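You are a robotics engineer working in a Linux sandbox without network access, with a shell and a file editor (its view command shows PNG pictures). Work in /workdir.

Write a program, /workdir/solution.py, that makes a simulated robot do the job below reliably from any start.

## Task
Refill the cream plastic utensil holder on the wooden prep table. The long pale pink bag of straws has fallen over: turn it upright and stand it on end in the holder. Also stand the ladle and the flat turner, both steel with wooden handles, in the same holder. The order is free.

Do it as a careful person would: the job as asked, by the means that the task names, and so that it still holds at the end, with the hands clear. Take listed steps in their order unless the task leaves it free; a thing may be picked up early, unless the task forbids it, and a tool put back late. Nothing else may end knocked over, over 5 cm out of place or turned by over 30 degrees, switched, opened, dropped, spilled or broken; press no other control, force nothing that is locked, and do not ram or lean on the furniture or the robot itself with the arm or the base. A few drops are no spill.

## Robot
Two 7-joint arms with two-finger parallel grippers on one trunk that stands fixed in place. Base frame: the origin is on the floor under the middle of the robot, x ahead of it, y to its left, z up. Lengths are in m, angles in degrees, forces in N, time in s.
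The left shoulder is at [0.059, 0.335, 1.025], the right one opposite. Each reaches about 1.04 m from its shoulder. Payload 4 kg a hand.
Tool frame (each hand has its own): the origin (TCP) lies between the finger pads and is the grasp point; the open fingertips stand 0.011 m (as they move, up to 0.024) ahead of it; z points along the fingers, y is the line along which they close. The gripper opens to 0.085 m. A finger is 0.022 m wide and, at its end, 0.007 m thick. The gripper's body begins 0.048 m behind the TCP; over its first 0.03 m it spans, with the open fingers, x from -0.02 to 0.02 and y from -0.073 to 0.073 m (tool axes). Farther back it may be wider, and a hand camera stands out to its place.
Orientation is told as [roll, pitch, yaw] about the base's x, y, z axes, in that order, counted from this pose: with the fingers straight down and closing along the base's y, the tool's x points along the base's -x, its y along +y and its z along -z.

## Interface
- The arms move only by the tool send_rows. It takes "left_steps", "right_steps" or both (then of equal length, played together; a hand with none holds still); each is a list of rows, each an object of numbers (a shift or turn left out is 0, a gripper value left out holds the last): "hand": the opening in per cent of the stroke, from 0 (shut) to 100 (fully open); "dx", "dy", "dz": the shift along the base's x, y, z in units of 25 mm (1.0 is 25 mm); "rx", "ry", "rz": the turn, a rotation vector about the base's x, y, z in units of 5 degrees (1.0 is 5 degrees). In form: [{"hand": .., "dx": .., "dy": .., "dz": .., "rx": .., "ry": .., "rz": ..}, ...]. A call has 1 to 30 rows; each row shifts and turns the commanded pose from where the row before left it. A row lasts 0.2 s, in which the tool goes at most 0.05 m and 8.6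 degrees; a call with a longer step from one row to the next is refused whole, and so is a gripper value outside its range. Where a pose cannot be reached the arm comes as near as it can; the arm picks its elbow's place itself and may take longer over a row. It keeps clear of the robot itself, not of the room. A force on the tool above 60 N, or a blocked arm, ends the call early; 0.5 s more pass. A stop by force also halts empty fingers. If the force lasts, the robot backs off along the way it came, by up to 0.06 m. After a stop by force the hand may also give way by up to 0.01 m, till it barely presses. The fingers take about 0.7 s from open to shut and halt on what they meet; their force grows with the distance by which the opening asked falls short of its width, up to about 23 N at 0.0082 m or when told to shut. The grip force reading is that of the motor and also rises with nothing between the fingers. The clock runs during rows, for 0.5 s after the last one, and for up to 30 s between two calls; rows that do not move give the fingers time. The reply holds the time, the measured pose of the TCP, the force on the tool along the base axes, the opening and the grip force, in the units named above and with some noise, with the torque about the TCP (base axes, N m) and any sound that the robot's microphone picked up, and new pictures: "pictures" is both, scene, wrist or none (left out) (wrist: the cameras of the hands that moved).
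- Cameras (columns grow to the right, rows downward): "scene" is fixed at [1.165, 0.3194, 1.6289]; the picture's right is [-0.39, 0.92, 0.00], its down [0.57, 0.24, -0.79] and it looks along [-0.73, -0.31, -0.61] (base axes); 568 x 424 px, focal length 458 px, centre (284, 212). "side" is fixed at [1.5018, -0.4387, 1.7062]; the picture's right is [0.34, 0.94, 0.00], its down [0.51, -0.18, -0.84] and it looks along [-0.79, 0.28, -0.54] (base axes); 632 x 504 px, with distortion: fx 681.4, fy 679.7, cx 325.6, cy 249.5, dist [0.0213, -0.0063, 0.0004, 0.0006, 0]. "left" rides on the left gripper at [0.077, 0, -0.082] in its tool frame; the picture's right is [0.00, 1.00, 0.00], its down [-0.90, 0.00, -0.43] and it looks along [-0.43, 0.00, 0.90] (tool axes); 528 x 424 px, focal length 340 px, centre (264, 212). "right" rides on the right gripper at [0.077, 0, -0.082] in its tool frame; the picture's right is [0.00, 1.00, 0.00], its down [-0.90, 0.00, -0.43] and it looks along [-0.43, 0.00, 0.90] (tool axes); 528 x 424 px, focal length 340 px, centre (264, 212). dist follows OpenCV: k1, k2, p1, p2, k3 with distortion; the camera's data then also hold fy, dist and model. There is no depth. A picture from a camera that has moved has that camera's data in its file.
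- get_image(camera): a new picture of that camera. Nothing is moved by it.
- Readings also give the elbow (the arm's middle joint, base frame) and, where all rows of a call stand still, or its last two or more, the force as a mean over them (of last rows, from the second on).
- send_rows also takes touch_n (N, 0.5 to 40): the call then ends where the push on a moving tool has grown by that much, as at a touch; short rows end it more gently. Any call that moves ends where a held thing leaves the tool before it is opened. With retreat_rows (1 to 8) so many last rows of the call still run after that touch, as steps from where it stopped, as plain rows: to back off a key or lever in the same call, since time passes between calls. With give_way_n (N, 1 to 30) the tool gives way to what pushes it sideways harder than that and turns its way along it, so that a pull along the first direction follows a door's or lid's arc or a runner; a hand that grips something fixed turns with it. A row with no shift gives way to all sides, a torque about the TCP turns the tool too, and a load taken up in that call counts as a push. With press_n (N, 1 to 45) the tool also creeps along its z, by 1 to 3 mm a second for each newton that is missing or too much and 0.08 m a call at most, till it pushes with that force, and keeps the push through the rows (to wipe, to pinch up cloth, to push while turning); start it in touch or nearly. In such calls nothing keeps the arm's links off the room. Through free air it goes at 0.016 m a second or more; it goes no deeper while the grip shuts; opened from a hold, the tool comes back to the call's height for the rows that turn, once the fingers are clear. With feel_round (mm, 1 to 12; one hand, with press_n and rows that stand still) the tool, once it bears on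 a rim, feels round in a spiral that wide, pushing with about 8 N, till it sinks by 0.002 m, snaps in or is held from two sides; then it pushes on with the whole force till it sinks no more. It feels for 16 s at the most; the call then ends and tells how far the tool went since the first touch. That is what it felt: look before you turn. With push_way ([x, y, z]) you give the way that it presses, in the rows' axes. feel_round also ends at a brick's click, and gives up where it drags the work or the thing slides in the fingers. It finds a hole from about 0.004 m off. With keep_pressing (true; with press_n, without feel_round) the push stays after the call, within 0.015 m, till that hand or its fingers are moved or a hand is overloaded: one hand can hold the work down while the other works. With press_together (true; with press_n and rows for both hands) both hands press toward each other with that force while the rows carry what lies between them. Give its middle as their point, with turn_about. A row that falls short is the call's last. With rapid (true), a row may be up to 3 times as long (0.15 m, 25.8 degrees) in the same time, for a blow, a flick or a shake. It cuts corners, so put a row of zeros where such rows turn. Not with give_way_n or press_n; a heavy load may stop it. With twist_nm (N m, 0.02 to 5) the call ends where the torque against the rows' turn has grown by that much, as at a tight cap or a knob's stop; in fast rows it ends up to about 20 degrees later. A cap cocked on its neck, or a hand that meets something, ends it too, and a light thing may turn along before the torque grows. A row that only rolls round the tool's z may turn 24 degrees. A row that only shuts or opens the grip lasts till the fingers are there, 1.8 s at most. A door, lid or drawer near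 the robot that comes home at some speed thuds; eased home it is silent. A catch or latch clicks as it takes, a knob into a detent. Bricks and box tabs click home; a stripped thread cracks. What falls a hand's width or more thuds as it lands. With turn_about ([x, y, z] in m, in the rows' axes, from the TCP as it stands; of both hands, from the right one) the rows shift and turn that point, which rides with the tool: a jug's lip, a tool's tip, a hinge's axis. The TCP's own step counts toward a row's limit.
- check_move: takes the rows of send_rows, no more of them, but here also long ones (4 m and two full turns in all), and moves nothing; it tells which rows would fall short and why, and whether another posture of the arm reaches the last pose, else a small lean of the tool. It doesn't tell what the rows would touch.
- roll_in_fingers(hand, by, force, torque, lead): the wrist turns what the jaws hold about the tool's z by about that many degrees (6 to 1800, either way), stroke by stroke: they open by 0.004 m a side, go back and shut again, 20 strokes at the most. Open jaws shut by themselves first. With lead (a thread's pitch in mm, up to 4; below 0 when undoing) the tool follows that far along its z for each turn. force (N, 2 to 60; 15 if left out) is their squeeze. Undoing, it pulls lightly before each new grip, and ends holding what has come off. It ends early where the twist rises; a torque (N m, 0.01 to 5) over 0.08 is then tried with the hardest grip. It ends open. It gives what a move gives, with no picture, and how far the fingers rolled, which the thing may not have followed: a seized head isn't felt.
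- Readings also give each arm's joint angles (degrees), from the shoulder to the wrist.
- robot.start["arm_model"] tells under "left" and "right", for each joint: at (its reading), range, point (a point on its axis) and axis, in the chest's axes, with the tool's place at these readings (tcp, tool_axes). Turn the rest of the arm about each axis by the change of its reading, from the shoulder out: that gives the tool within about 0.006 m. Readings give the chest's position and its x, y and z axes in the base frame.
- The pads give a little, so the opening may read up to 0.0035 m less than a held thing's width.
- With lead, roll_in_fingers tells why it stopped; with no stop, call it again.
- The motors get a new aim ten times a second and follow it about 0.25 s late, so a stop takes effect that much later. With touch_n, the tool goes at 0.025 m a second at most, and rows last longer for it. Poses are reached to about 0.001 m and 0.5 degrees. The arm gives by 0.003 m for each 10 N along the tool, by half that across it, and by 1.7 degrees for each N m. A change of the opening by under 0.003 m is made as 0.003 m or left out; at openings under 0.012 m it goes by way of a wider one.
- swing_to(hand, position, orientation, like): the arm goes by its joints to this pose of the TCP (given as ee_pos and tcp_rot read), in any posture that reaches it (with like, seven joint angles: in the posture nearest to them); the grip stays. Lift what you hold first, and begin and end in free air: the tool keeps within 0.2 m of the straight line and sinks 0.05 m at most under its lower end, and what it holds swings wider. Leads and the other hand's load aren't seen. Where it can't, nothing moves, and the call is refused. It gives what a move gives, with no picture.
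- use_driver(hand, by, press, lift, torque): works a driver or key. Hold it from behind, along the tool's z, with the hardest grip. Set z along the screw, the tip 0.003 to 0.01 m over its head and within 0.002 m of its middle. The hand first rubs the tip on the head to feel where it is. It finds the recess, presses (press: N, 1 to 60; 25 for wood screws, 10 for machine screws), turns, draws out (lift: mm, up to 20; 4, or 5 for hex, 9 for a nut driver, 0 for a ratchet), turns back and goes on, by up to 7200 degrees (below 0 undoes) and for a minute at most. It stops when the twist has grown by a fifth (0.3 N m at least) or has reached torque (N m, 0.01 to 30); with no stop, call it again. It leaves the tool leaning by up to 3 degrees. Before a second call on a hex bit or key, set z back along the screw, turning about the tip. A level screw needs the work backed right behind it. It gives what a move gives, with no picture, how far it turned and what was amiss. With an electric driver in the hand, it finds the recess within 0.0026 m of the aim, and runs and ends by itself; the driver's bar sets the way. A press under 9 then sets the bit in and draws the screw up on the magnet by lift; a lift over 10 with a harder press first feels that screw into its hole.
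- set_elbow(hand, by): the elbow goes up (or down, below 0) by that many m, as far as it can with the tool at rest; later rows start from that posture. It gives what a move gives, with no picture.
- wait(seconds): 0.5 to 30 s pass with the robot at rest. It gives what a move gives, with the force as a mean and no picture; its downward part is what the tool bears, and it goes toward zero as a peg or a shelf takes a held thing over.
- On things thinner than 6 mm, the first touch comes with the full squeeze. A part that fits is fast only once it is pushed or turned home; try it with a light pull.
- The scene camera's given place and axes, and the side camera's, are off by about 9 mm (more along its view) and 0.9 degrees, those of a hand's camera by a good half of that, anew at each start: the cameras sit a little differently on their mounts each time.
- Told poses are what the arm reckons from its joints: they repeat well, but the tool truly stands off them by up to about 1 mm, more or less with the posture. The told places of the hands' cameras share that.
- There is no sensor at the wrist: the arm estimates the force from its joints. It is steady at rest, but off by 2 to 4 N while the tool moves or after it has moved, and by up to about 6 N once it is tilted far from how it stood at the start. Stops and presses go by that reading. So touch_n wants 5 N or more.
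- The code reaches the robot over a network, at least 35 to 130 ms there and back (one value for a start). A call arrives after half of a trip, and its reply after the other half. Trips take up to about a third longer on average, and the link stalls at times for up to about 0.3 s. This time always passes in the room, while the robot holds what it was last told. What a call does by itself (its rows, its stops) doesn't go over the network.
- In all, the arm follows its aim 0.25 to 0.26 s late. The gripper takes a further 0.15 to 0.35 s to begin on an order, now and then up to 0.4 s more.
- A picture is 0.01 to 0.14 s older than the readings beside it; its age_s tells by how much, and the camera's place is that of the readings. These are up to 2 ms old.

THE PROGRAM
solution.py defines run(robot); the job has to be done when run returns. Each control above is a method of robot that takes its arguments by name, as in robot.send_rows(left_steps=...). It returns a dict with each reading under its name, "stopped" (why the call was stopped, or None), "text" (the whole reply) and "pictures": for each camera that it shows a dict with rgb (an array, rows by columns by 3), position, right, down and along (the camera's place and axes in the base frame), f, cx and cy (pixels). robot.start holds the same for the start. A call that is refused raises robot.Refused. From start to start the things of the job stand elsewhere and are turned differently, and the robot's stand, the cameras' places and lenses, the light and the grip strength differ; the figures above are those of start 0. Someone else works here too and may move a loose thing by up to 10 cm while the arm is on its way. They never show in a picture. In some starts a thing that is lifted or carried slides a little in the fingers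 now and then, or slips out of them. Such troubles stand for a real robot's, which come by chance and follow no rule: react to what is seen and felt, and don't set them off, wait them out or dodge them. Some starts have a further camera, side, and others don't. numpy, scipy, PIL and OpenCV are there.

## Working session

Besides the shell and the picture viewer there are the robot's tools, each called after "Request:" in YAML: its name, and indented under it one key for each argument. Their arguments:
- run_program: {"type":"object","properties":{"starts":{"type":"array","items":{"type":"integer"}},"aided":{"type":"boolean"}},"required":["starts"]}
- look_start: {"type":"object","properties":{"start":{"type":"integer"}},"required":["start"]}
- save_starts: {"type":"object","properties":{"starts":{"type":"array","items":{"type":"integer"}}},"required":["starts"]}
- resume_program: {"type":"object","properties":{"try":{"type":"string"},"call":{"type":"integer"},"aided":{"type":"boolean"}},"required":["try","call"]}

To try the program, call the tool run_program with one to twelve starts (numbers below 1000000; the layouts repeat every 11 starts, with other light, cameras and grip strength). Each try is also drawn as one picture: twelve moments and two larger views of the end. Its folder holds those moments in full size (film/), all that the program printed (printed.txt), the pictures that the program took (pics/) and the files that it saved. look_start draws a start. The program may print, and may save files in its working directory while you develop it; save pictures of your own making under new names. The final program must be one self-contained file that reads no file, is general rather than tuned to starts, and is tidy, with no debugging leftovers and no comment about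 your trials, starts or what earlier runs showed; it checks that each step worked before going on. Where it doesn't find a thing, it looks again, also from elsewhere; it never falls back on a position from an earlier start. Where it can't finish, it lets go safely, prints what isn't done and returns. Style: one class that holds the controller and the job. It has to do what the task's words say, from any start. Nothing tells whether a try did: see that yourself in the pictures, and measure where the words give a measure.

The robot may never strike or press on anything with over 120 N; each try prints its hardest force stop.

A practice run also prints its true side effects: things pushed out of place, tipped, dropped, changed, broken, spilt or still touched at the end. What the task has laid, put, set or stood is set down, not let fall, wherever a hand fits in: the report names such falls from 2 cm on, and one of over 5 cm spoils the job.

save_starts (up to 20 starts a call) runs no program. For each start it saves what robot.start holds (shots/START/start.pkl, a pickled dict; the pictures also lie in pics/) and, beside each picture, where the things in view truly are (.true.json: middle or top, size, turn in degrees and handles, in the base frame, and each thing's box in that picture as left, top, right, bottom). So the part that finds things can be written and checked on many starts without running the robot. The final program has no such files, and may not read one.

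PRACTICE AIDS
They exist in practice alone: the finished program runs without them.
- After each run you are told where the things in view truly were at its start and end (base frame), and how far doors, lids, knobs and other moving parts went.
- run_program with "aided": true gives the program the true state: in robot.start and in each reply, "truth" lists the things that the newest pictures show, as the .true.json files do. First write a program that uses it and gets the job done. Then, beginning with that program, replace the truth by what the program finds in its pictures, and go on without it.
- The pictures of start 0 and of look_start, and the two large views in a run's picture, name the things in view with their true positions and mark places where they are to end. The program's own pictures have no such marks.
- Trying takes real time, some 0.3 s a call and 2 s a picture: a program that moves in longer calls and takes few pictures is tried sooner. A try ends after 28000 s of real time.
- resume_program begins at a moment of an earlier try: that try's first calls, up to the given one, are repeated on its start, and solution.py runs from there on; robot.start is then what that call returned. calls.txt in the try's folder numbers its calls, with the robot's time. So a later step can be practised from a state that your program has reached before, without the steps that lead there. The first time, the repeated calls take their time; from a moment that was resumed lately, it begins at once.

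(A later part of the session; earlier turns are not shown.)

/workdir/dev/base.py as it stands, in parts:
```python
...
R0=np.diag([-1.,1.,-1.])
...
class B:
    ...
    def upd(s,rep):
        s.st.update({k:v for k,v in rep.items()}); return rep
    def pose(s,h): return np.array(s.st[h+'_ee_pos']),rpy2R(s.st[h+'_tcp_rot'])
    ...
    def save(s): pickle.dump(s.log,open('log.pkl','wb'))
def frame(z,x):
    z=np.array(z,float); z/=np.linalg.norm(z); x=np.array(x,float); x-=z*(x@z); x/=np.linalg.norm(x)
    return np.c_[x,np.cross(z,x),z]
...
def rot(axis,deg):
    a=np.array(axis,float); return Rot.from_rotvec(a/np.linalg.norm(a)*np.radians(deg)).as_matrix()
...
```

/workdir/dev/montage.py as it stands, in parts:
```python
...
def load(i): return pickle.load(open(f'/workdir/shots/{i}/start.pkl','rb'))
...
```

View /workdir/dev/m.png

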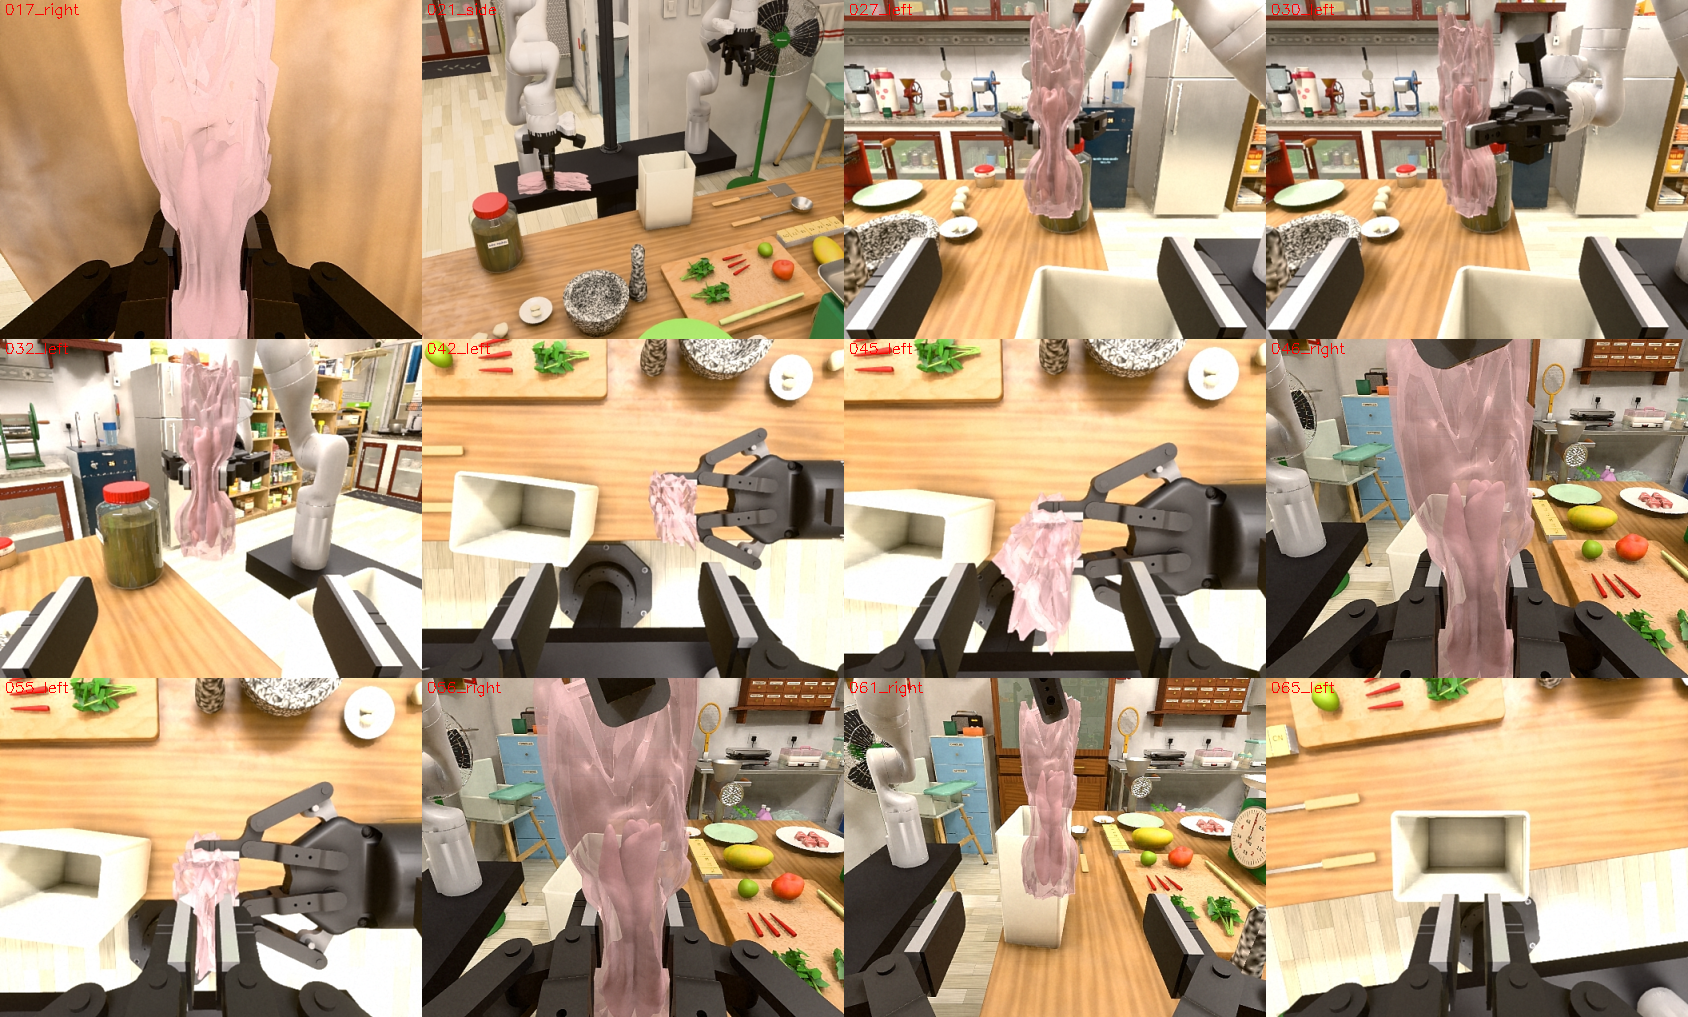

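```bash
cd /workdir
cat > dev/kin.py <<'E'
import numpy as np, pickle, re, sys
sys.path.insert(0,'/workdir/dev'); from base import *
S=pickle.load(open('/workdir/shots/0/start.pkl','rb'))
M={h:{k:np.array(v) for k,v in S['arm_model'][h].items()} for h in ('left','right')}
CH=np.array(S['chest position'])
def fk(h,q):
    m=M[h]; n=len(q); R=np.tile(np.eye(3),(n,1,1)); t=np.tile(CH,(n,1)); P=[];A=[]
    for i in range(7):
        ax=m['axis'][i]/np.linalg.norm(m['axis'][i]); pt=m['point'][i]
        P.append(R@pt+t); A.append(R@ax)
        R=R@Rot.from_rotvec((q[:,i]-np.radians(m['at'][i]))[:,None]*ax).as_matrix()
        t=P[-1]-R@pt
    return np.stack(P,1),np.stack(A,1),R@m['tcp']+t,R@m['tool_axes'].T
def step(h,q,p,R,k=0.0,W=None):
    P,A,tp,tR=fk(h,q)
    e=np.c_[p-tp,0.3*Rot.from_matrix(R@tR.transpose(0,2,1)).as_rotvec()]
    J=np.concatenate([np.cross(A,tp[:,None]-P),0.3*A],2).transpose(0,2,1)
    Jp=J.transpose(0,2,1)@np.linalg.inv(J@J.transpose(0,2,1)+1e-4*np.eye(6))
    rg=np.radians(M[h]['range']); mid=rg.mean(1); half=(rg[:,1]-rg[:,0])/2
    g=-k*((q-mid)/half)**5
    dq=(Jp@(e-(J@g[...,None])[...,0])[...,None])[...,0]+g
    return np.clip(q+dq,rg[:,0],rg[:,1]),np.linalg.norm(e,axis=1)
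if __name__=='__main__':
  for run in ('002','004'):
    last={h:np.radians(S[h+'_joint angles']) for h in M}
    for l in open(f'/workdir/runs/{run}_start0/printed.txt'):
        m=re.match(r'(left|right) t .* q (\[.*?\])',l)
        if not m: continue
        h=m[1]; q1=np.radians(eval(m[2])); q0=last[h]; last[h]=q1
        _,_,p,R=fk(h,np.array([q0,q1])); rv=Rot.from_matrix(R[1]@R[0].T).as_rotvec()
        out=[]
        for k in (0,0.01,0.03):
            q=q0[None].copy()
            for s in np.linspace(0,1,41)[1:]:
                q,e=step(h,q,(p[0]+s*(p[1]-p[0]))[None],(Rot.from_rotvec(s*rv).as_matrix()@R[0])[None],k)
            out.append(np.degrees(q[0]-q1)[[0,2,6]].round(0))
        print(h,np.degrees(q1).round(0),*out)
E
python3 dev/kin.py
```

```text
right [ -3.  19.  -8.  83.   2.  78. 175.] [ 9. 13. -0.] [ 8. 12. -0.] [ 6.  8. -0.]
right [ -1.  33.  -6.  90.   4.  58. 163.] [1. 1. 1.] [-2. -3. -1.] [ -6. -10.  -6.]
right [ -4.  18.  -9.  66.   3.  96. 175.] [ 0.  0. -0.] [-3. -4. -1.] [ -8. -12.  -3.]
left [-19.  26. -27.  85.  12.  72. 171.] [0. 0. 0.] [-2. -3. -1.] [-5. -8. -4.]
left [ -8.  39. -24.  82.  17.  62. 160.] [0. 1. 0.] [-2. -3. -2.] [ -5. -10.  -6.]
left [-31.  42. -38.  81.  27.  65. 170.] [ 6. 12.  5.] [4. 8. 5.] [0. 0. 0.]
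left [-43.  34. -46. 102.  29.  57. 166.] [3. 6. 4.] [1. 1. 1.] [-4. -7. -5.]
left [-38.  22. -53.  69.  18.  97. 169.] [-0. -0. -0.] [-2. -5. -2.] [ -5. -13.  -6.]
left [-40.  42. -58. 100. -67.  62. 123.] [ 0.  0. -0.] [-1. -2. -1.] [-2. -6. -2.]
right [  8.  14. -14.  84.   4.  82. 158.] [0. 1. 0.] [-2. -2. -1.] [-6. -8. -2.]
right [ -20.   60. -118.   83.   60.  118.  175.] [-5. 12. -0.] [-5. 12. -0.] [-5. 11. -0.]
left [ -4.  10. -20.  68.   3. 103.  74.] [-0. -0. -0.] [-1. -1. -0.] [-1. -2. -0.]
right [14. 21. 22. 62. -8. 98. 85.] [-0. -0. -0.] [-0. -1. -0.] [-1. -2. -1.]
right [ 12.  34.  17. 100. -13.  48.  91.] [1. 1. 1.] [1. 1. 1.] [0. 0. 0.]
right [ 11.  39.  15. 102. -15.  41.  92.] [0. 1. 0.] [0. 0. 0.] [-0. -0. -0.]
right [15. 22. 22. 80. -8. 80. 86.] [-1. -1. -0.] [-1. -2. -1.] [-1. -2. -1.]
right [-20.  45.  -2. 103. -73.  99. 148.] [0. 1. 0.] [-1. -1. -0.] [-2. -4. -1.]
left [-22.  54. -33. 108. -81.  71. 155.] [0. 0. 0.] [-0. -1. -0.] [-1. -2. -0.]
right [  -7.   33.   13.  145. -114.   95.  175.] [-10. -14.   0.] [-12. -16.   0.] [-14. -19.   0.]
left [  6.  88. -33.   9. -61. 115.  93.] [-1.  1.  2.] [-1. -0.  2.] [-1. -3.  2.]
left [-24.  42. -37. 105. -83.  73. 141.] [-0. -0. -0.] [-1. -2. -0.] [-3. -6. -1.]
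right [-16.  44.   4. 103. -75. 102. 150.] [5. 7. 1.] [3. 5. 1.] [-0. -0. -0.]
left [ 39.  33.  -2.  29.   0. 117.  50.] [ -4. -14.  -4.] [ -4. -14.  -4.] [ -4. -15.  -4.]
left [ 59.  33.  16.  31.   6. 103. -44.] [0. 1. 0.] [0. 1. 0.] [0. 1. 0.]
left [ 57.  44.  16.   8.   4. 115. -45.] [ 0.  0. -0.] [ 0.  0. -0.] [0. 1. 0.]
left [ 58.  48.  15.  13.   4. 106. -47.] [0. 0. 0.] [0. 0. 0.] [0. 1. 0.]
right [-44.  52. -17.  88. -57. 103. 138.] [14. 25.  8.] [11. 19.  6.] [5. 9. 3.]
left [ 57.  52.  16.   2.   3. 113. -47.] [ 0. -1. -0.] [ 0. -0. -0.] [ 0.  0. -0.]
left [ 55.  16.  14.  64.   7.  84. -34.] [1. 1. 0.] [1. 1. 0.] [1. 1. 0.]
left [ 57.  20.  15.  96.   9.  48. -41.] [-1. -1. -1.] [-1. -1. -1.] [-1. -1. -1.]
left [ 56.  22.  15.  99.   8.  44. -41.] [0. 0. 0.] [0. 0. 0.] [0. 0. 0.]
left [ 56.  16.  14.  82.   8.  66. -37.] [1. 1. 0.] [1. 1. 0.] [1. 1. 0.]
```

```bash
cd /workdir; cat > dev/reach.py <<'E'
from kin import *
rng=np.random.default_rng(0)
def solve(h,p,R,n=60):
    q=np.radians(np.c_[rng.uniform(-70,70,n),rng.uniform(10,70,n),rng.uniform(-70,70,n),rng.uniform(40,120,n),rng.uniform(-120,120,n),rng.uniform(20,100,n),rng.uniform(-170,170,n)])
    for it in range(70):
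        q0=q; q,e=step(h,q,np.tile(p,(n,1)),np.tile(R,(n,1,1)),0.02 if it<60 else 0)
        q=q0+np.clip(q-q0,-.4,.4)
    rg=np.radians(M[h]['range']); mg=np.degrees(np.minimum(q-rg[:,0],rg[:,1]-q).min(1))
    P=fk(h,q)[0]
    ok=(e<1e-3)&(P[:,3,2]>1.1)
    if not ok.any(): return -1
    return mg[ok].max()
for hp in ((0.471,0.02),(0.496,0.081),(0.611,-0.175),(0.516,-0.178),(0.573,-0.03)):
  for z in (1.05,1.28):
    print(hp,z,' '.join('%d:%d'%(a,solve('left',np.r_[hp,z],frame([np.cos(np.radians(a)),np.sin(np.radians(a)),0],Z))) for a in range(-135,91,15)))
E
cd dev; time python3 reach.py; cd ..
cat dev/base.py > solution.py; cat >> solution.py <<'E'
def run(robot):
    b=B(robot)
    def both(pl,Rl,pr,Rr):
        n=1
        for h,p,R in (('left',pl,Rl),('right',pr,Rr)): n=max(n,len(b.rows(h,p,R,step=0.045,ang=8)))
        rows={}
        for h,p,R in (('left',pl,Rl),('right',pr,Rr)):
            r=b.rows(h,p,R); m=len(r); rows[h+'_steps']=[{k:v*m/n for k,v in r[0].items()} for _ in range(n)]+[{}]
        rep=b.upd(robot.send_rows(pictures='wrist',**rows))
        for h,p,R in (('left',pl,Rl),('right',pr,Rr)):
            pp,RR=b.pose(h); print(h,b.st['clock'],'err %.1f %.1f'%(1000*np.linalg.norm(pp-p),np.degrees(Rot.from_matrix(R@RR.T).magnitude())),b.st[h+'_joint angles'])
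            b.log.append(dict(cam=h,pic=rep['pictures'][h],st={k:v for k,v in b.st.items() if k not in('pictures','text')},truth=rep.get('truth')))
    for h in ('left','right'): b.log.append(dict(cam=h,pic=robot.start['pictures'][h],st={k:v for k,v in b.st.items() if k not in('pictures','text')},truth=robot.start.get('truth')))
    Mx=np.diag([1,-1,1.])
    for p,yaw,pitch in (((0.47,0.36,1.14),15,0),((0.52,0.20,1.14),90,0),((0.56,0.30,1.17),170,15),((0.50,0.22,1.17),250,0),((0.48,0.16,1.2),200,-15)):
        R=rot(Z,yaw)@R0; R=R@rot([0,1,0],pitch)
        both(np.array(p),R,Mx@np.array(p),Mx@R@Mx)
    b.save()
E
```

```text
(0.471, 0.02) 1.05 -135:22 -120:44 -105:49 -90:32 -75:17 -60:4 -45:-1 -30:-1 -15:3 0:16 15:31 30:47 45:47 60:22 75:0 90:-1
(0.471, 0.02) 1.28 -135:17 -120:41 -105:60 -90:47 -75:34 -60:23 -45:17 -30:17 -15:23 0:33 15:46 30:62 45:42 60:19 75:-1 90:-1
(0.496, 0.081) 1.05 -135:13 -120:34 -105:53 -90:38 -75:22 -60:8 -45:-1 -30:-1 -15:-1 0:8 15:22 30:38 45:51 60:34 75:14 90:-1
(0.496, 0.081) 1.28 -135:7 -120:31 -105:53 -90:52 -75:38 -60:26 -45:18 -30:15 -15:18 0:26 15:38 30:52 45:53 60:32 75:8 90:-1
(0.611, -0.175) 1.05 -135:-1 -120:-1 -105:48 -90:58 -75:54 -60:42 -45:38 -30:40 -15:49 0:62 15:55 30:23 45:-1 60:-1 75:-1 90:-1
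(0.611, -0.175) 1.28 -135:-1 -120:-1 -105:27 -90:57 -75:68 -60:57 -45:52 -30:54 -15:63 0:66 15:42 30:-1 45:-1 60:-1 75:-1 90:-1
(0.516, -0.178) 1.05 -135:-1 -120:45 -105:53 -90:49 -75:36 -60:27 -45:25 -30:30 -15:41 0:56 15:55 30:33 45:-1 60:-1 75:-1 90:-1
(0.516, -0.178) 1.28 -135:-1 -120:30 -105:59 -90:64 -75:51 -60:42 -45:40 -30:45 -15:55 0:70 15:52 30:5 45:-1 60:-1 75:-1 90:-1
(0.573, -0.03) 1.05 -135:-1 -120:29 -105:52 -90:51 -75:37 -60:24 -45:16 -30:15 -15:21 0:33 15:48 30:55 45:38 60:2 75:-1 90:-1
(0.573, -0.03) 1.28 -135:-1 -120:19 -105:51 -90:68 -75:52 -60:40 -45:33 -30:32 -15:37 0:47 15:62 30:58 45:31 60:-1 75:-1 90:-1
real	0m8.249s
user	0m8.336s
sys	0m0.053s
```

Request:
run_program:
  starts: [0,2,4,5,6,9]
  aided: true

```text
start 0: the program ran to its end; ended at 16 s after 5 calls; force stops 0; side effects: none; picture: runs/005_start0/film.png
truly, at the start (base frame, m): ladle middle [0.58, 0.342, 0.793], turned 90.0 degrees; turner middle [0.47, 0.34, 0.784], turned 90.0 degrees; straw bag middle [0.526, -0.31, 0.795], turned 169.0 degrees; utensil holder middle [0.471, 0.02, 0.885], turned 82.0 degrees
truly, at the end (base frame, m): ladle middle [0.58, 0.342, 0.793], turned 90.0 degrees; turner middle [0.47, 0.34, 0.784], turned 90.0 degrees; straw bag middle [0.526, -0.31, 0.795], turned 169.0 degrees; utensil holder middle [0.471, 0.02, 0.885], turned 82.0 degrees; stone pestle middle [0.74, -0.165, 0.865], turned 90.0 degrees; sour plum jar middle [0.48, -0.48, 0.88], turned 90.0 degrees
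truly, parts that move: morning pill box friday lid turns from 0 (shut) to 110 (open) degrees: -0 at the start, -0 to -0 on the way, -0 at the end; morning pill box saturday lid turns from 0 (shut) to 110 (open) degrees: -0 at the start, -0 to -0 on the way, -0 at the end; morning pill box thursday lid turns from 0 (shut) to 110 (open) degrees: -0 at the start, -0 to -0 on the way, -0 at the end; morning pill box sunday lid turns from 0 (shut) to 110 (open) degrees: -0 at the start, -0 to -0 on the way, -0 at the end; morning pill box wednesday lid turns from 0 (shut) to 110 (open) degrees: -0 at the start, -0 to -0 on the way, -0 at the end; morning pill box tuesday lid turns from 0 (shut) to 110 (open) degrees: -0 at the start, -0 to -0 on the way, -0 at the end; morning pill box monday lid turns from 0 (shut) to 110 (open) degrees: -0 at the start, -0 to -0 on the way, -0 at the end
left 3.0 err 1.4 0.2 [-21.2, 15.1, -24.1, 73.0, 6.3, 93.2, 163.3]
right 3.0 err 0.3 0.1 [3.6, 13.2, 10.7, 74.2, -2.3, 92.8, 171.7]
left 6.6 err 1.3 0.4 [7.3, 23.7, -14.4, 60.0, 5.8, 96.7, 70.0]
right 6.6 err 0.4 0.3 [26.9, 23.1, 19.7, 60.8, -7.7, 96.9, 80.5]
left 9.6 err 0.6 0.3 [2.5, 15.1, 1.0, 68.0, -2.8, 82.2, 8.8]
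right 9.6 err 0.9 0.6 [26.5, 15.9, 36.3, 69.3, -14.4, 83.1, 17.5]
left 12.7 err 0.6 0.4 [20.5, 20.3, 11.6, 58.8, -4.4, 101.5, -80.7]
right 12.7 err 0.6 0.4 [41.6, 24.1, 50.3, 59.7, -19.0, 104.1, -68.4]
left 15.7 err 13.8 10.1 [7.1, 30.1, -19.6, 41.7, 0.5, 117.5, -54.4]
right 15.7 err 13.0 10.1 [9.0, 29.3, -14.0, 41.8, -2.6, 117.6, -52.5]

start 2: the program ran to its end; ended at 17 s after 5 calls; force stops 0; side effects: none; picture: runs/005_start2/film.png
truly, at the start (base frame, m): ladle middle [0.58, 0.342, 0.793], turned 90.0 degrees; turner middle [0.478, 0.271, 0.784], turned -93.0 degrees; straw bag middle [0.528, -0.314, 0.795], turned 179.0 degrees; utensil holder middle [0.611, -0.175, 0.885], turned 90.0 degrees
truly, at the end (base frame, m): ladle middle [0.58, 0.342, 0.793], turned 90.0 degrees; turner middle [0.478, 0.271, 0.784], turned -93.0 degrees; straw bag middle [0.528, -0.314, 0.795], turned 179.0 degrees; utensil holder middle [0.611, -0.175, 0.885], turned 90.0 degrees; stone pestle middle [0.74, -0.165, 0.865], turned 90.0 degrees; sour plum jar middle [0.48, -0.48, 0.88], turned 90.0 degrees
truly, parts that move: morning pill box friday lid turns from 0 (shut) to 110 (open) degrees: -0 at the start, -0 to -0 on the way, -0 at the end; morning pill box saturday lid turns from 0 (shut) to 110 (open) degrees: -0 at the start, -0 to -0 on the way, -0 at the end; morning pill box thursday lid turns from 0 (shut) to 110 (open) degrees: -0 at the start, -0 to -0 on the way, -0 at the end; morning pill box sunday lid turns from 0 (shut) to 110 (open) degrees: -0 at the start, -0 to -0 on the way, -0 at the end; morning pill box wednesday lid turns from 0 (shut) to 110 (open) degrees: -0 at the start, -0 to -0 on the way, -0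 at the end; morning pill box tuesday lid turns from 0 (shut) to 110 (open) degrees: -0 at the start, -0 to -0 on the way, -0 at the end; morning pill box monday lid turns from 0 (shut) to 110 (open) degrees: -0 at the start, -0 to -0 on the way, -0 at the end
left 2.2 err 0.4 0.0 [6.9, 13.3, 15.3, 74.2, -3.5, 93.0, 172.8]
right 2.2 err 0.9 0.4 [5.3, 13.3, 13.6, 74.2, -3.4, 93.0, 173.0]
left 5.1 err 0.5 0.2 [29.3, 23.8, 24.0, 60.5, -9.4, 97.6, 81.8]
right 5.1 err 1.5 0.4 [28.5, 23.9, 22.4, 60.0, -8.7, 98.0, 80.7]
left 8.1 err 1.0 0.2 [29.6, 16.8, 41.2, 68.8, -16.0, 84.1, 18.5]
right 8.1 err 0.9 0.1 [28.9, 16.5, 39.8, 69.1, -15.2, 83.8, 18.2]
left 11.2 err 1.4 0.2 [44.5, 24.7, 55.5, 60.5, -20.6, 104.1, -66.9]
right 11.2 err 0.4 0.2 [43.9, 24.4, 54.0, 60.3, -19.9, 103.8, -67.5]
left 16.7 err 13.7 10.7 [7.2, 29.7, -19.2, 42.0, 0.4, 117.3, -54.8]
right 16.7 err 10.3 7.6 [3.8, 30.8, -28.6, 41.8, 4.5, 117.4, -55.0]

start 4: the program ran to its end; ended at 14 s after 5 calls; force stops 0; side effects: none; picture: runs/005_start4/film.png
truly, at the start (base frame, m): ladle middle [0.54, 0.215, 0.793], turned 93.0 degrees; turner middle [0.42, 0.111, 0.784], turned 92.0 degrees; straw bag middle [0.477, -0.36, 0.795], turned 169.0 degrees; utensil holder middle [0.516, -0.178, 0.885], turned -34.0 degrees; sour plum jar middle [0.43, -0.53, 0.88], turned 90.0 degrees; stone pestle middle [0.69, -0.215, 0.865], turned 90.0 degrees
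truly, at the end (base frame, m): ladle middle [0.54, 0.215, 0.793], turned 93.0 degrees; utensil box top [0.516, -0.178, 0.784], turned -34.0 degrees; turner middle [0.42, 0.111, 0.784], turned 92.0 degrees; straw bag middle [0.477, -0.36, 0.795], turned 169.0 degrees; utensil holder middle [0.516, -0.178, 0.885], turned -34.0 degrees; stone pestle middle [0.69, -0.215, 0.865], turned 90.0 degrees; lime middle [0.69, 0.16, 0.822], turned 90.0 degrees; morning pill box sunday lid middle [0.641, 0.26, 0.804], turned to -0.0 degrees (shut 0.0, open 110.0); morning pill box saturday lid middle [0.641, 0.29, 0.804], turned to -0.0 degrees (shut 0.0, open 110.0); chilli middle [0.67, 0.07, 0.807], turned 90.0 degrees; morning pill box friday lid middle [0.641, 0.32, 0.804], turned to -0.0 degrees (shut 0.0, open 110.0); basil bunch middle [0.69, -0.05, 0.816], turned 100.0 degrees
truly, parts that move: morning pill box thursday lid turns from 0 (shut) to 110 (open) degrees: -0 at the start, -0 to -0 on the way, -0 at the end; morning pill box wednesday lid turns from 0 (shut) to 110 (open) degrees: -0 at the start, -0 to -0 on the way, -0 at the end; morning pill box friday lid turns from 0 (shut) to 110 (open) degrees: -0 at the start, -0 to -0 on the way, -0 at the end; morning pill box tuesday lid turns from 0 (shut) to 110 (open) degrees: -0 at the start, -0 to -0 on the way, -0 at the end; morning pill box saturday lid turns from 0 (shut) to 110 (open) degrees: -0 at the start, -0 to -0 on the way, -0 at the end; morning pill box monday lid turns from 0 (shut) to 110 (open) degrees: -0 at the start, -0 to -0 on the way, -0 at the end; morning pill box sunday lid turns from 0 (shut) to 110 (open) degrees: -0 at the start, -0 to -0 on the way, -0 at the end
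left 2.3 err 1.2 0.2 [4.2, 13.2, 11.8, 74.2, -2.7, 93.0, 172.1]
right 2.3 err 0.9 0.2 [125.9, -27.0, 100.9, 75.4, 26.5, 98.0, 145.2]
left 5.1 err 1.1 0.1 [27.4, 23.6, 20.4, 60.3, -8.0, 97.4, 80.4]
right 5.1 err 1.1 0.4 [166.9, -29.0, 128.7, 60.5, 22.6, 100.0, 59.5]
left 8.1 err 1.5 0.4 [27.3, 16.6, 38.1, 68.5, -15.1, 84.1, 18.1]
right 8.1 err 1.5 0.1 [152.1, -17.1, 140.1, 69.2, 10.9, 82.3, 0.7]
left 11.1 err 1.3 0.4 [43.2, 24.2, 52.3, 60.0, -19.2, 104.0, -68.3]
right 11.1 err 1.2 0.3 [165.9, -23.7, 134.5, 60.4, 17.3, 102.0, -95.1]
left 14.1 err 14.2 10.3 [7.9, 29.7, -17.5, 42.0, -0.4, 117.4, -53.8]
right 14.1 err 15.6 10.9 [175.4, -32.0, 137.5, 43.5, 11.8, 117.7, -60.1]

start 5: the program ran to its end; ended at 18 s after 5 calls; force stops 0; side effects: none; picture: runs/005_start5/film.png
truly, at the start (base frame, m): ladle middle [0.588, 0.501, 0.793], turned -91.0 degrees; turner middle [0.47, 0.34, 0.784], turned 90.0 degrees; straw bag middle [0.527, -0.31, 0.795], turned 169.0 degrees; utensil holder middle [0.545, -0.025, 0.885], turned -139.0 degrees
truly, at the end (base frame, m): ladle middle [0.588, 0.501, 0.793], turned -91.0 degrees; turner middle [0.47, 0.34, 0.784], turned 90.0 degrees; straw bag middle [0.527, -0.31, 0.795], turned 169.0 degrees; utensil holder middle [0.545, -0.025, 0.885], turned -139.0 degrees; stone pestle middle [0.74, -0.165, 0.865], turned 90.0 degrees; sour plum jar middle [0.48, -0.48, 0.88], turned 90.0 degrees
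truly, parts that move: morning pill box friday lid turns from 0 (shut) to 110 (open) degrees: -0 at the start, -0 to -0 on the way, -0 at the end; morning pill box saturday lid turns from 0 (shut) to 110 (open) degrees: -0 at the start, -0 to -0 on the way, -0 at the end; morning pill box thursday lid turns from 0 (shut) to 110 (open) degrees: -0 at the start, -0 to -0 on the way, -0 at the end; morning pill box sunday lid turns from 0 (shut) to 110 (open) degrees: -0 at the start, -0 to -0 on the way, -0 at the end; morning pill box wednesday lid turns from 0 (shut) to 110 (open) degrees: -0 at the start, -0 to -0 on the way, -0 at the end; morning pill box tuesday lid turns from 0 (shut) to 110 (open) degrees: -0 at the start, -0 to -0 on the way, -0 at the end; morning pill box monday lid turns from 0 (shut) to 110 (open) degrees: -0 at the start, -0 to -0 on the way, -0 at the end
left 2.7 err 0.2 0.4 [14.1, 13.6, 25.4, 74.5, -6.1, 93.2, 175.7]
right 2.7 err 1.1 0.2 [5.7, 13.1, 14.0, 74.4, -3.3, 92.7, 172.9]
left 5.5 err 1.3 0.5 [34.8, 25.0, 34.5, 60.3, -13.9, 98.8, 84.9]
right 5.5 err 1.6 0.1 [28.4, 23.6, 22.3, 60.4, -8.8, 97.6, 80.9]
left 8.6 err 1.5 0.2 [36.1, 18.5, 52.1, 69.1, -20.1, 85.2, 22.1]
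right 8.6 err 0.7 0.3 [28.9, 16.4, 39.6, 69.3, -15.2, 83.3, 18.1]
left 11.6 err 0.9 0.4 [49.7, 28.8, 69.9, 60.4, -27.8, 106.9, -61.1]
right 11.6 err 0.6 0.3 [43.9, 24.3, 54.4, 60.4, -20.4, 103.9, -67.2]
left 18.3 err 13.3 10.2 [6.7, 29.9, -20.2, 42.0, 0.5, 117.4, -54.7]
right 18.3 err 10.0 7.9 [1.8, 31.1, -33.5, 41.4, 7.0, 117.4, -56.4]

start 6: the program ran to its end; ended at 17 s after 5 calls; force stops 0; side effects: none; picture: runs/005_start6/film.png
truly, at the start (base frame, m): ladle middle [0.63, 0.342, 0.793], turned 90.0 degrees; turner middle [0.495, 0.38, 0.784], turned -93.0 degrees; straw bag middle [0.577, -0.31, 0.795], turned 169.0 degrees; utensil holder middle [0.531, 0.051, 0.885], turned -67.0 degrees
truly, at the end (base frame, m): ladle middle [0.63, 0.342, 0.793], turned 90.0 degrees; utensil box top [0.531, 0.051, 0.784], turned -67.0 degrees; turner middle [0.495, 0.38, 0.784], turned -93.0 degrees; straw bag middle [0.577, -0.31, 0.795], turned 169.0 degrees; utensil holder middle [0.531, 0.051, 0.885], turned -67.0 degrees; sour plum jar middle [0.53, -0.48, 0.88], turned 90.0 degrees
truly, parts that move: morning pill box friday lid turns from 0 (shut) to 110 (open) degrees: -0 at the start, -0 to -0 on the way, -0 at the end; morning pill box saturday lid turns from 0 (shut) to 110 (open) degrees: -0 at the start, -0 to -0 on the way, -0 at the end; morning pill box thursday lid turns from 0 (shut) to 110 (open) degrees: -0 at the start, -0 to -0 on the way, -0 at the end; morning pill box sunday lid turns from 0 (shut) to 110 (open) degrees: -0 at the start, -0 to -0 on the way, -0 at the end; morning pill box wednesday lid turns from 0 (shut) to 110 (open) degrees: -0 at the start, -0 to -0 on the way, -0 at the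 end; morning pill box tuesday lid turns from 0 (shut) to 110 (open) degrees: -0 at the start, -0 to -0 on the way, -0 at the end
left 2.3 err 0.4 0.3 [14.2, 13.5, 25.6, 74.7, -6.1, 93.0, 175.5]
right 2.3 err 1.1 0.2 [3.7, 13.0, 11.3, 74.3, -2.7, 92.7, 172.2]
left 5.1 err 0.4 0.4 [34.5, 25.0, 34.1, 60.0, -13.7, 98.9, 84.9]
right 5.1 err 0.7 0.4 [27.0, 23.7, 20.0, 60.1, -8.0, 97.7, 80.2]
left 8.1 err 0.9 0.1 [36.0, 18.4, 51.9, 69.2, -20.2, 85.1, 22.0]
right 8.1 err 1.3 0.3 [27.2, 16.4, 37.0, 68.7, -14.1, 83.6, 17.5]
left 11.1 err 0.6 0.4 [49.8, 28.5, 69.5, 60.4, -27.5, 106.7, -61.6]
right 11.1 err 0.7 0.2 [42.6, 24.0, 51.5, 60.0, -19.0, 103.8, -68.6]
left 16.6 err 11.2 8.0 [10.2, 28.9, -11.1, 42.3, -4.4, 117.3, -49.4]
right 16.6 err 13.6 10.0 [7.7, 29.6, -17.8, 42.0, -0.5, 117.4, -53.7]

start 9: the program ran to its end; ended at 14 s after 5 calls; force stops 0; side effects: none; picture: runs/005_start9/film.png
truly, at the start (base frame, m): ladle middle [0.63, 0.342, 0.793], turned 90.0 degrees; turner middle [0.488, 0.294, 0.784], turned -85.0 degrees; straw bag middle [0.576, -0.31, 0.795], turned 169.0 degrees; utensil holder middle [0.573, -0.03, 0.885], turned -13.0 degrees
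truly, at the end (base frame, m): ladle middle [0.63, 0.342, 0.793], turned 90.0 degrees; turner middle [0.488, 0.294, 0.784], turned -85.0 degrees; straw bag middle [0.576, -0.31, 0.795], turned 169.0 degrees; utensil holder middle [0.573, -0.03, 0.885], turned -13.0 degrees; sour plum jar middle [0.53, -0.48, 0.88], turned 90.0 degrees
truly, parts that move: morning pill box friday lid turns from 0 (shut) to 110 (open) degrees: -0 at the start, -0 to -0 on the way, -0 at the end; morning pill box saturday lid turns from 0 (shut) to 110 (open) degrees: -0 at the start, -0 to -0 on the way, -0 at the end; morning pill box thursday lid turns from 0 (shut) to 110 (open) degrees: -0 at the start, -0 to -0 on the way, -0 at the end; morning pill box sunday lid turns from 0 (shut) to 110 (open) degrees: -0 at the start, -0 to -0 on the way, -0 at the end; morning pill box wednesday lid turns from 0 (shut) to 110 (open) degrees: -0 at the start, -0 to -0 on the way, -0 at the end; morning pill box tuesday lid turns from 0 (shut) to 110 (open) degrees: -0 at the start, -0 to -0 on the way, -0 at the end
left 2.3 err 0.4 0.2 [-7.1, 13.6, -3.7, 73.7, 0.9, 92.8, 168.7]
right 2.3 err 0.9 0.1 [4.3, 13.3, 12.0, 74.1, -2.8, 92.9, 172.2]
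left 5.1 err 0.8 0.4 [17.4, 23.4, 2.9, 59.6, -1.0, 97.1, 74.9]
right 5.1 err 1.7 0.2 [27.9, 23.5, 21.0, 60.5, -8.1, 97.2, 80.4]
left 8.1 err 0.6 0.1 [14.1, 15.0, 17.5, 68.6, -7.8, 82.3, 12.4]
right 8.1 err 0.9 0.2 [27.4, 16.4, 37.8, 68.8, -14.8, 83.9, 17.7]
left 11.1 err 1.0 0.1 [32.1, 21.0, 31.0, 59.9, -10.8, 101.8, -75.1]
right 11.1 err 1.2 0.3 [43.1, 24.2, 52.3, 60.2, -19.2, 103.6, -68.2]
left 14.0 err 13.7 9.8 [6.7, 30.0, -19.8, 41.7, 0.2, 117.6, -54.0]
right 14.0 err 13.7 10.2 [7.9, 29.8, -17.7, 41.7, -0.2, 117.7, -53.9]
```

```bash
cd /workdir; cat > dev/cal.py <<'E'
import pickle, numpy as np, cv2, sys, time, itertools
from scipy.optimize import least_squares
from scipy.spatial.transform import Rotation as Rot
def cam(p): return np.array(p['position']),np.c_[p['right'],p['down'],p['along']]
def finger_mask(shape):
    m=np.full(shape[:2],255,np.uint8)
    cv2.fillPoly(m,[np.array([[0,330],[95,235],[175,235],[175,330],[150,424],[0,424]])],0)
    cv2.fillPoly(m,[np.array([[528,330],[433,235],[353,235],[353,330],[378,424],[528,424]])],0)
    return m
def calibrate(pics):
    sift=cv2.SIFT_create(contrastThreshold=0.015)
    F=[]
    for p in pics:
        k,d=sift.detectAndCompute(cv2.cvtColor(p['rgb'],cv2.COLOR_RGB2GRAY),finger_mask(p['rgb'].shape))
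        uv=np.array([x.pt for x in k])+OFF
        F.append((np.c_[(uv-[p['cx'],p['cy']])/p['f'],np.ones(len(uv))],d))
    I=[];J=[];A=[];B=[]
    bf=cv2.BFMatcher()
    for i,j in itertools.combinations(range(len(pics)),2):
        for m,n in bf.knnMatch(F[i][1],F[j][1],k=2):
            if m.distance<0.75*n.distance: I.append(i);J.append(j);A.append(F[i][0][m.queryIdx]);B.append(F[j][0][m.trainIdx])
    I,J,A,B=map(np.array,(I,J,A,B))
    C=np.array([cam(p)[0] for p in pics]); R=np.array([cam(p)[1] for p in pics])
    def rays(x):
        c=C+R@x[:3]; r=R@Rot.from_rotvec(x[3:6]).as_matrix()
        return c[I],np.einsum('nij,nj->ni',r[I],A),c[J],np.einsum('nij,nj->ni',r[J],B)
    def res(x):
        c1,a,c2,b=rays(x); t=c2-c1
        n1=np.cross(t,a); n2=np.cross(t,b)
        return 340*(n1*b).sum(1)/np.sqrt((n1**2).sum(1)+(n2**2).sum(1))
    x=np.zeros(6)
    for sc in (5,2,0.7,0.4):
        keep=np.abs(res(x))<5*sc
        x=least_squares(lambda x:np.r_[res(x)[keep],x[:3]/0.01*0.5,x[3:]/0.01*0.5],x,loss='cauchy',f_scale=sc,x_scale=0.01).x
    r=res(x); ok=np.abs(r)<1
    c1,a,c2,b=rays(x); n=np.cross(a,b); s=(np.cross(c2-c1,b)*n).sum(1)/(n*n).sum(1); P=c1+s[:,None]*a
    good=ok&(np.linalg.norm(n,axis=1)>0.2)&(s>0)
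    z=P[good,2]; zz=np.arange(0.6,1.0,0.0005); dens=np.exp(-0.5*((z[None]-zz[:,None])/0.002)**2).sum(1)
    zf=np.arange(-0.05,0.05,0.0005); df=np.exp(-0.5*((P[ok,2][None]-zf[:,None])/0.005)**2).sum(1)
    return x,len(r),ok.sum(),np.median(np.abs(r[ok])),zz[dens.argmax()],dens.max(),zf[df.argmax()]
OFF=0.0
if __name__=='__main__':
  for OFF in (0.0,0.5):
    for s in (0,2,4,5,6,9):
        L=pickle.load(open(f'/workdir/runs/005_start{s}/log.pkl','rb'))
        for h in ('left','right'):
            t=time.time(); o=calibrate([e['pic'] for e in L if e['cam']==h])
            print(OFF,s,h,(o[0][:3]*1000).round(1),np.degrees(o[0][3:]).round(2),o[1],o[2],np.round(o[3:],4),round(time.time()-t,1))
E
python3 dev/cal.py; python3 -c "
import pickle
for i in range(20):
    s=pickle.load(open(f'shots/{i}/start.pkl','rb')); print(i,s['left_joint angles'],s['right_joint angles'],s['left_tcp_rot'],s['pictures']['left']['f'],s['pictures']['right']['f'])
" | awk 'NR==3||NR==5||NR==11||NR==12||NR==16'
```

```text
0.0 0 left [ 1.4 -0.8 11.2] [0.27 0.21 0.25] 1002 343 [ 2.90800e-01  7.83000e-01  7.35121e+01 -1.15000e-02] 0.5
0.0 0 right [ 1.6 -0.6 -9.5] [-0.06 -0.08 -0.48] 812 312 [ 2.38300e-01  7.76000e-01  5.23961e+01 -4.40000e-02] 0.6
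0.0 2 left [0.7 3.1 7.8] [ 0.06 -0.46  0.12] 1033 470 [ 3.00200e-01  7.84000e-01  7.78143e+01 -4.50000e-03] 0.5
0.0 2 right [-0.1  0.9  5.9] [ 0.37  0.03 -0.08] 722 243 [1.98200e-01 7.81000e-01 4.18168e+01 2.00000e-03] 0.6
0.0 4 left [-2.  -2.4  2.8] [ 0.13 -0.47 -0.34] 1039 480 [ 2.216000e-01  8.025000e-01  1.846704e+02 -2.450000e-02] 0.5
0.0 4 right [-6.1  0.7 -3. ] [ 0.36 -0.04 -0.56] 1044 526 [1.4880e-01 8.1100e-01 8.1888e+01 4.8500e-02] 0.6
0.0 5 left [ 2.6 -1.1  9.1] [-0.59 -0.23  0.17] 937 325 [2.6500e-01 7.8150e-01 5.9059e+01 5.0000e-04] 0.4
0.0 5 right [ 3.  -0.3 -4. ] [ 0.83 -0.66 -0.51] 1056 471 [1.36700e-01 8.11000e-01 7.21649e+01 5.00000e-04] 0.8
0.0 6 left [ 1.1  1.3 -4.2] [-0.05 -0.35 -0.2 ] 646 243 [2.44700e-01 7.83500e-01 4.65041e+01 5.00000e-03] 0.4
0.0 6 right [4.9 3.7 2.3] [-0.1  -0.03 -0.36] 860 277 [2.61000e-01 7.79500e-01 5.74018e+01 3.00000e-03] 0.7
0.0 9 left [-5.7  0.9 -3.4] [-0.88  0.3  -0.75] 961 380 [3.38300e-01 7.83500e-01 8.56928e+01 1.30000e-02] 0.6
0.0 9 right [ 3.3  0.3 -0.8] [-0.05 -0.52  0.16] 734 267 [2.39900e-01 7.77500e-01 6.11189e+01 1.65000e-02] 0.5
0.5 0 left [ 1.3 -1.3 11.2] [0.29 0.16 0.23] 1002 344 [ 3.00400e-01  7.83500e-01  7.42176e+01 -7.50000e-03] 0.6
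0.5 0 right [ 1.4 -0.6 -9.5] [ 0.01 -0.12 -0.48] 812 313 [ 2.39300e-01  7.76000e-01  5.21729e+01 -3.85000e-02] 0.6
0.5 2 left [0.4 2.6 8. ] [ 0.09 -0.51  0.11] 1033 464 [2.81500e-01 7.84500e-01 7.66503e+01 4.50000e-03] 0.5
0.5 2 right [-0.2  1.   5.9] [ 0.45 -0.04 -0.08] 722 244 [1.95600e-01 7.81000e-01 4.18468e+01 1.80000e-02] 0.5
0.5 4 left [-2.6 -3.   3.2] [ 0.15 -0.48 -0.33] 1039 481 [ 2.219000e-01  8.020000e-01  1.821977e+02 -1.350000e-02] 0.5
0.5 4 right [-6.1  0.9 -3.3] [ 0.43 -0.12 -0.53] 1044 525 [1.59400e-01 8.11500e-01 8.24299e+01 4.95000e-02] 0.7
0.5 5 left [ 2.4 -1.5  9.3] [-0.55 -0.29  0.17] 937 326 [2.61600e-01 7.81500e-01 6.03717e+01 4.00000e-03] 0.6
0.5 5 right [ 2.9 -0.2 -4.2] [ 0.91 -0.73 -0.51] 1056 477 [ 1.52800e-01  8.11500e-01  6.83156e+01 -4.50000e-03] 0.9
0.5 6 left [ 1.  1. -4.] [ 0.   -0.41 -0.2 ] 646 245 [2.71600e-01 7.83500e-01 4.79256e+01 6.50000e-03] 0.4
0.5 6 right [4.8 3.7 1.7] [-0.05 -0.1  -0.3 ] 860 272 [ 2.67700e-01  7.80000e-01  5.68455e+01 -5.00000e-04] 0.7
0.5 9 left [-5.8  0.7 -2.9] [-0.81  0.22 -0.73] 961 376 [3.37700e-01 7.83000e-01 8.44394e+01 2.50000e-03] 0.6
0.5 9 right [ 3.4  0.4 -0.9] [ 0.03 -0.61  0.21] 734 270 [2.91600e-01 7.78000e-01 5.67901e+01 1.00000e-02] 0.5
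2 [30.9, 2.7, -0.1, 76.5, 0.0, 100.8, 149.0] [34.7, 8.2, -1.7, 74.1, 0.2, 97.6, 143.7] [0.0, 0.0, 0.0] 339.9 339.9
4 [36.9, 12.8, -3.9, 68.4, 0.9, 98.8, 139.5] [132.1, -18.5, 92.3, 78.5, 18.7, 100.1, 143.6] [0.0, -0.1, -0.1] 339.9 339.9
10 [13.9, 2.7, -18.1, 80.5, 0.9, 96.9, 148.1] [28.8, 4.6, -4.5, 78.4, 0.3, 97.1, 146.7] [0.0, 0.0, 0.0] 339.9 339.9
11 [73.3, -7.4, 41.2, 73.0, 5.2, 112.5, 149.7] [35.0, 9.5, -1.8, 66.8, 0.3, 103.8, 143.3] [-0.1, 0.0, -0.1] 339.9 339.9
15 [33.7, 9.6, -4.3, 72.4, 0.7, 97.9, 142.2] [40.7, -2.3, 13.0, 80.2, 0.5, 102.1, 152.4] [-0.1, -0.1, -0.1] 339.9 339.9
```

```bash
cd /workdir; cat > dev/views.py <<'E'
from cal import *
import os
def load(s,run='005'):
    f=f'/workdir/dev/views_{run}_{s}.pkl'
    if os.path.exists(f): return pickle.load(open(f,'rb'))
    L=pickle.load(open(f'/workdir/runs/{run}_start{s}/log.pkl','rb')); V=[]
    for h in ('left','right'):
        es=[e for e in L if e['cam']==h]; x=calibrate([e['pic'] for e in es])[0]
        for e in es:
            c,R=cam(e['pic']); V.append(dict(rgb=e['pic']['rgb'],c=c+R@x[:3],R=R@Rot.from_rotvec(x[3:]).as_matrix(),f=e['pic']['f'],pp=np.array([e['pic']['cx'],e['pic']['cy']]),cam=h,truth=e['truth']))
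    pickle.dump(V,open(f,'wb')); return V
def proj(v,P):
    d=(P-v['c'])@v['R']; return v['pp']+v['f']*d[...,:2]/d[...,2:]
def ortho(v,z,x=(0.3,0.8),y=(-0.7,0.7),res=0.002,img=None):
    X,Y=np.meshgrid(np.arange(*x,res),np.arange(*y,res),indexing='ij')
    uv=proj(v,np.stack([X,Y,X*0+z],-1)).astype(np.float32)
    return cv2.remap(v['rgb'] if img is None else img,uv[...,0],uv[...,1],cv2.INTER_LINEAR)
if __name__=='__main__':
    V=load(int(sys.argv[1]))
    cv2.imwrite('/workdir/dev/m.png',np.hstack([np.vstack([ortho(v,0.782) for v in V[k:k+6]]) for k in (0,6)])[:,:,::-1])
E
cd dev; python3 views.py 6
```

```text
(no output)
```

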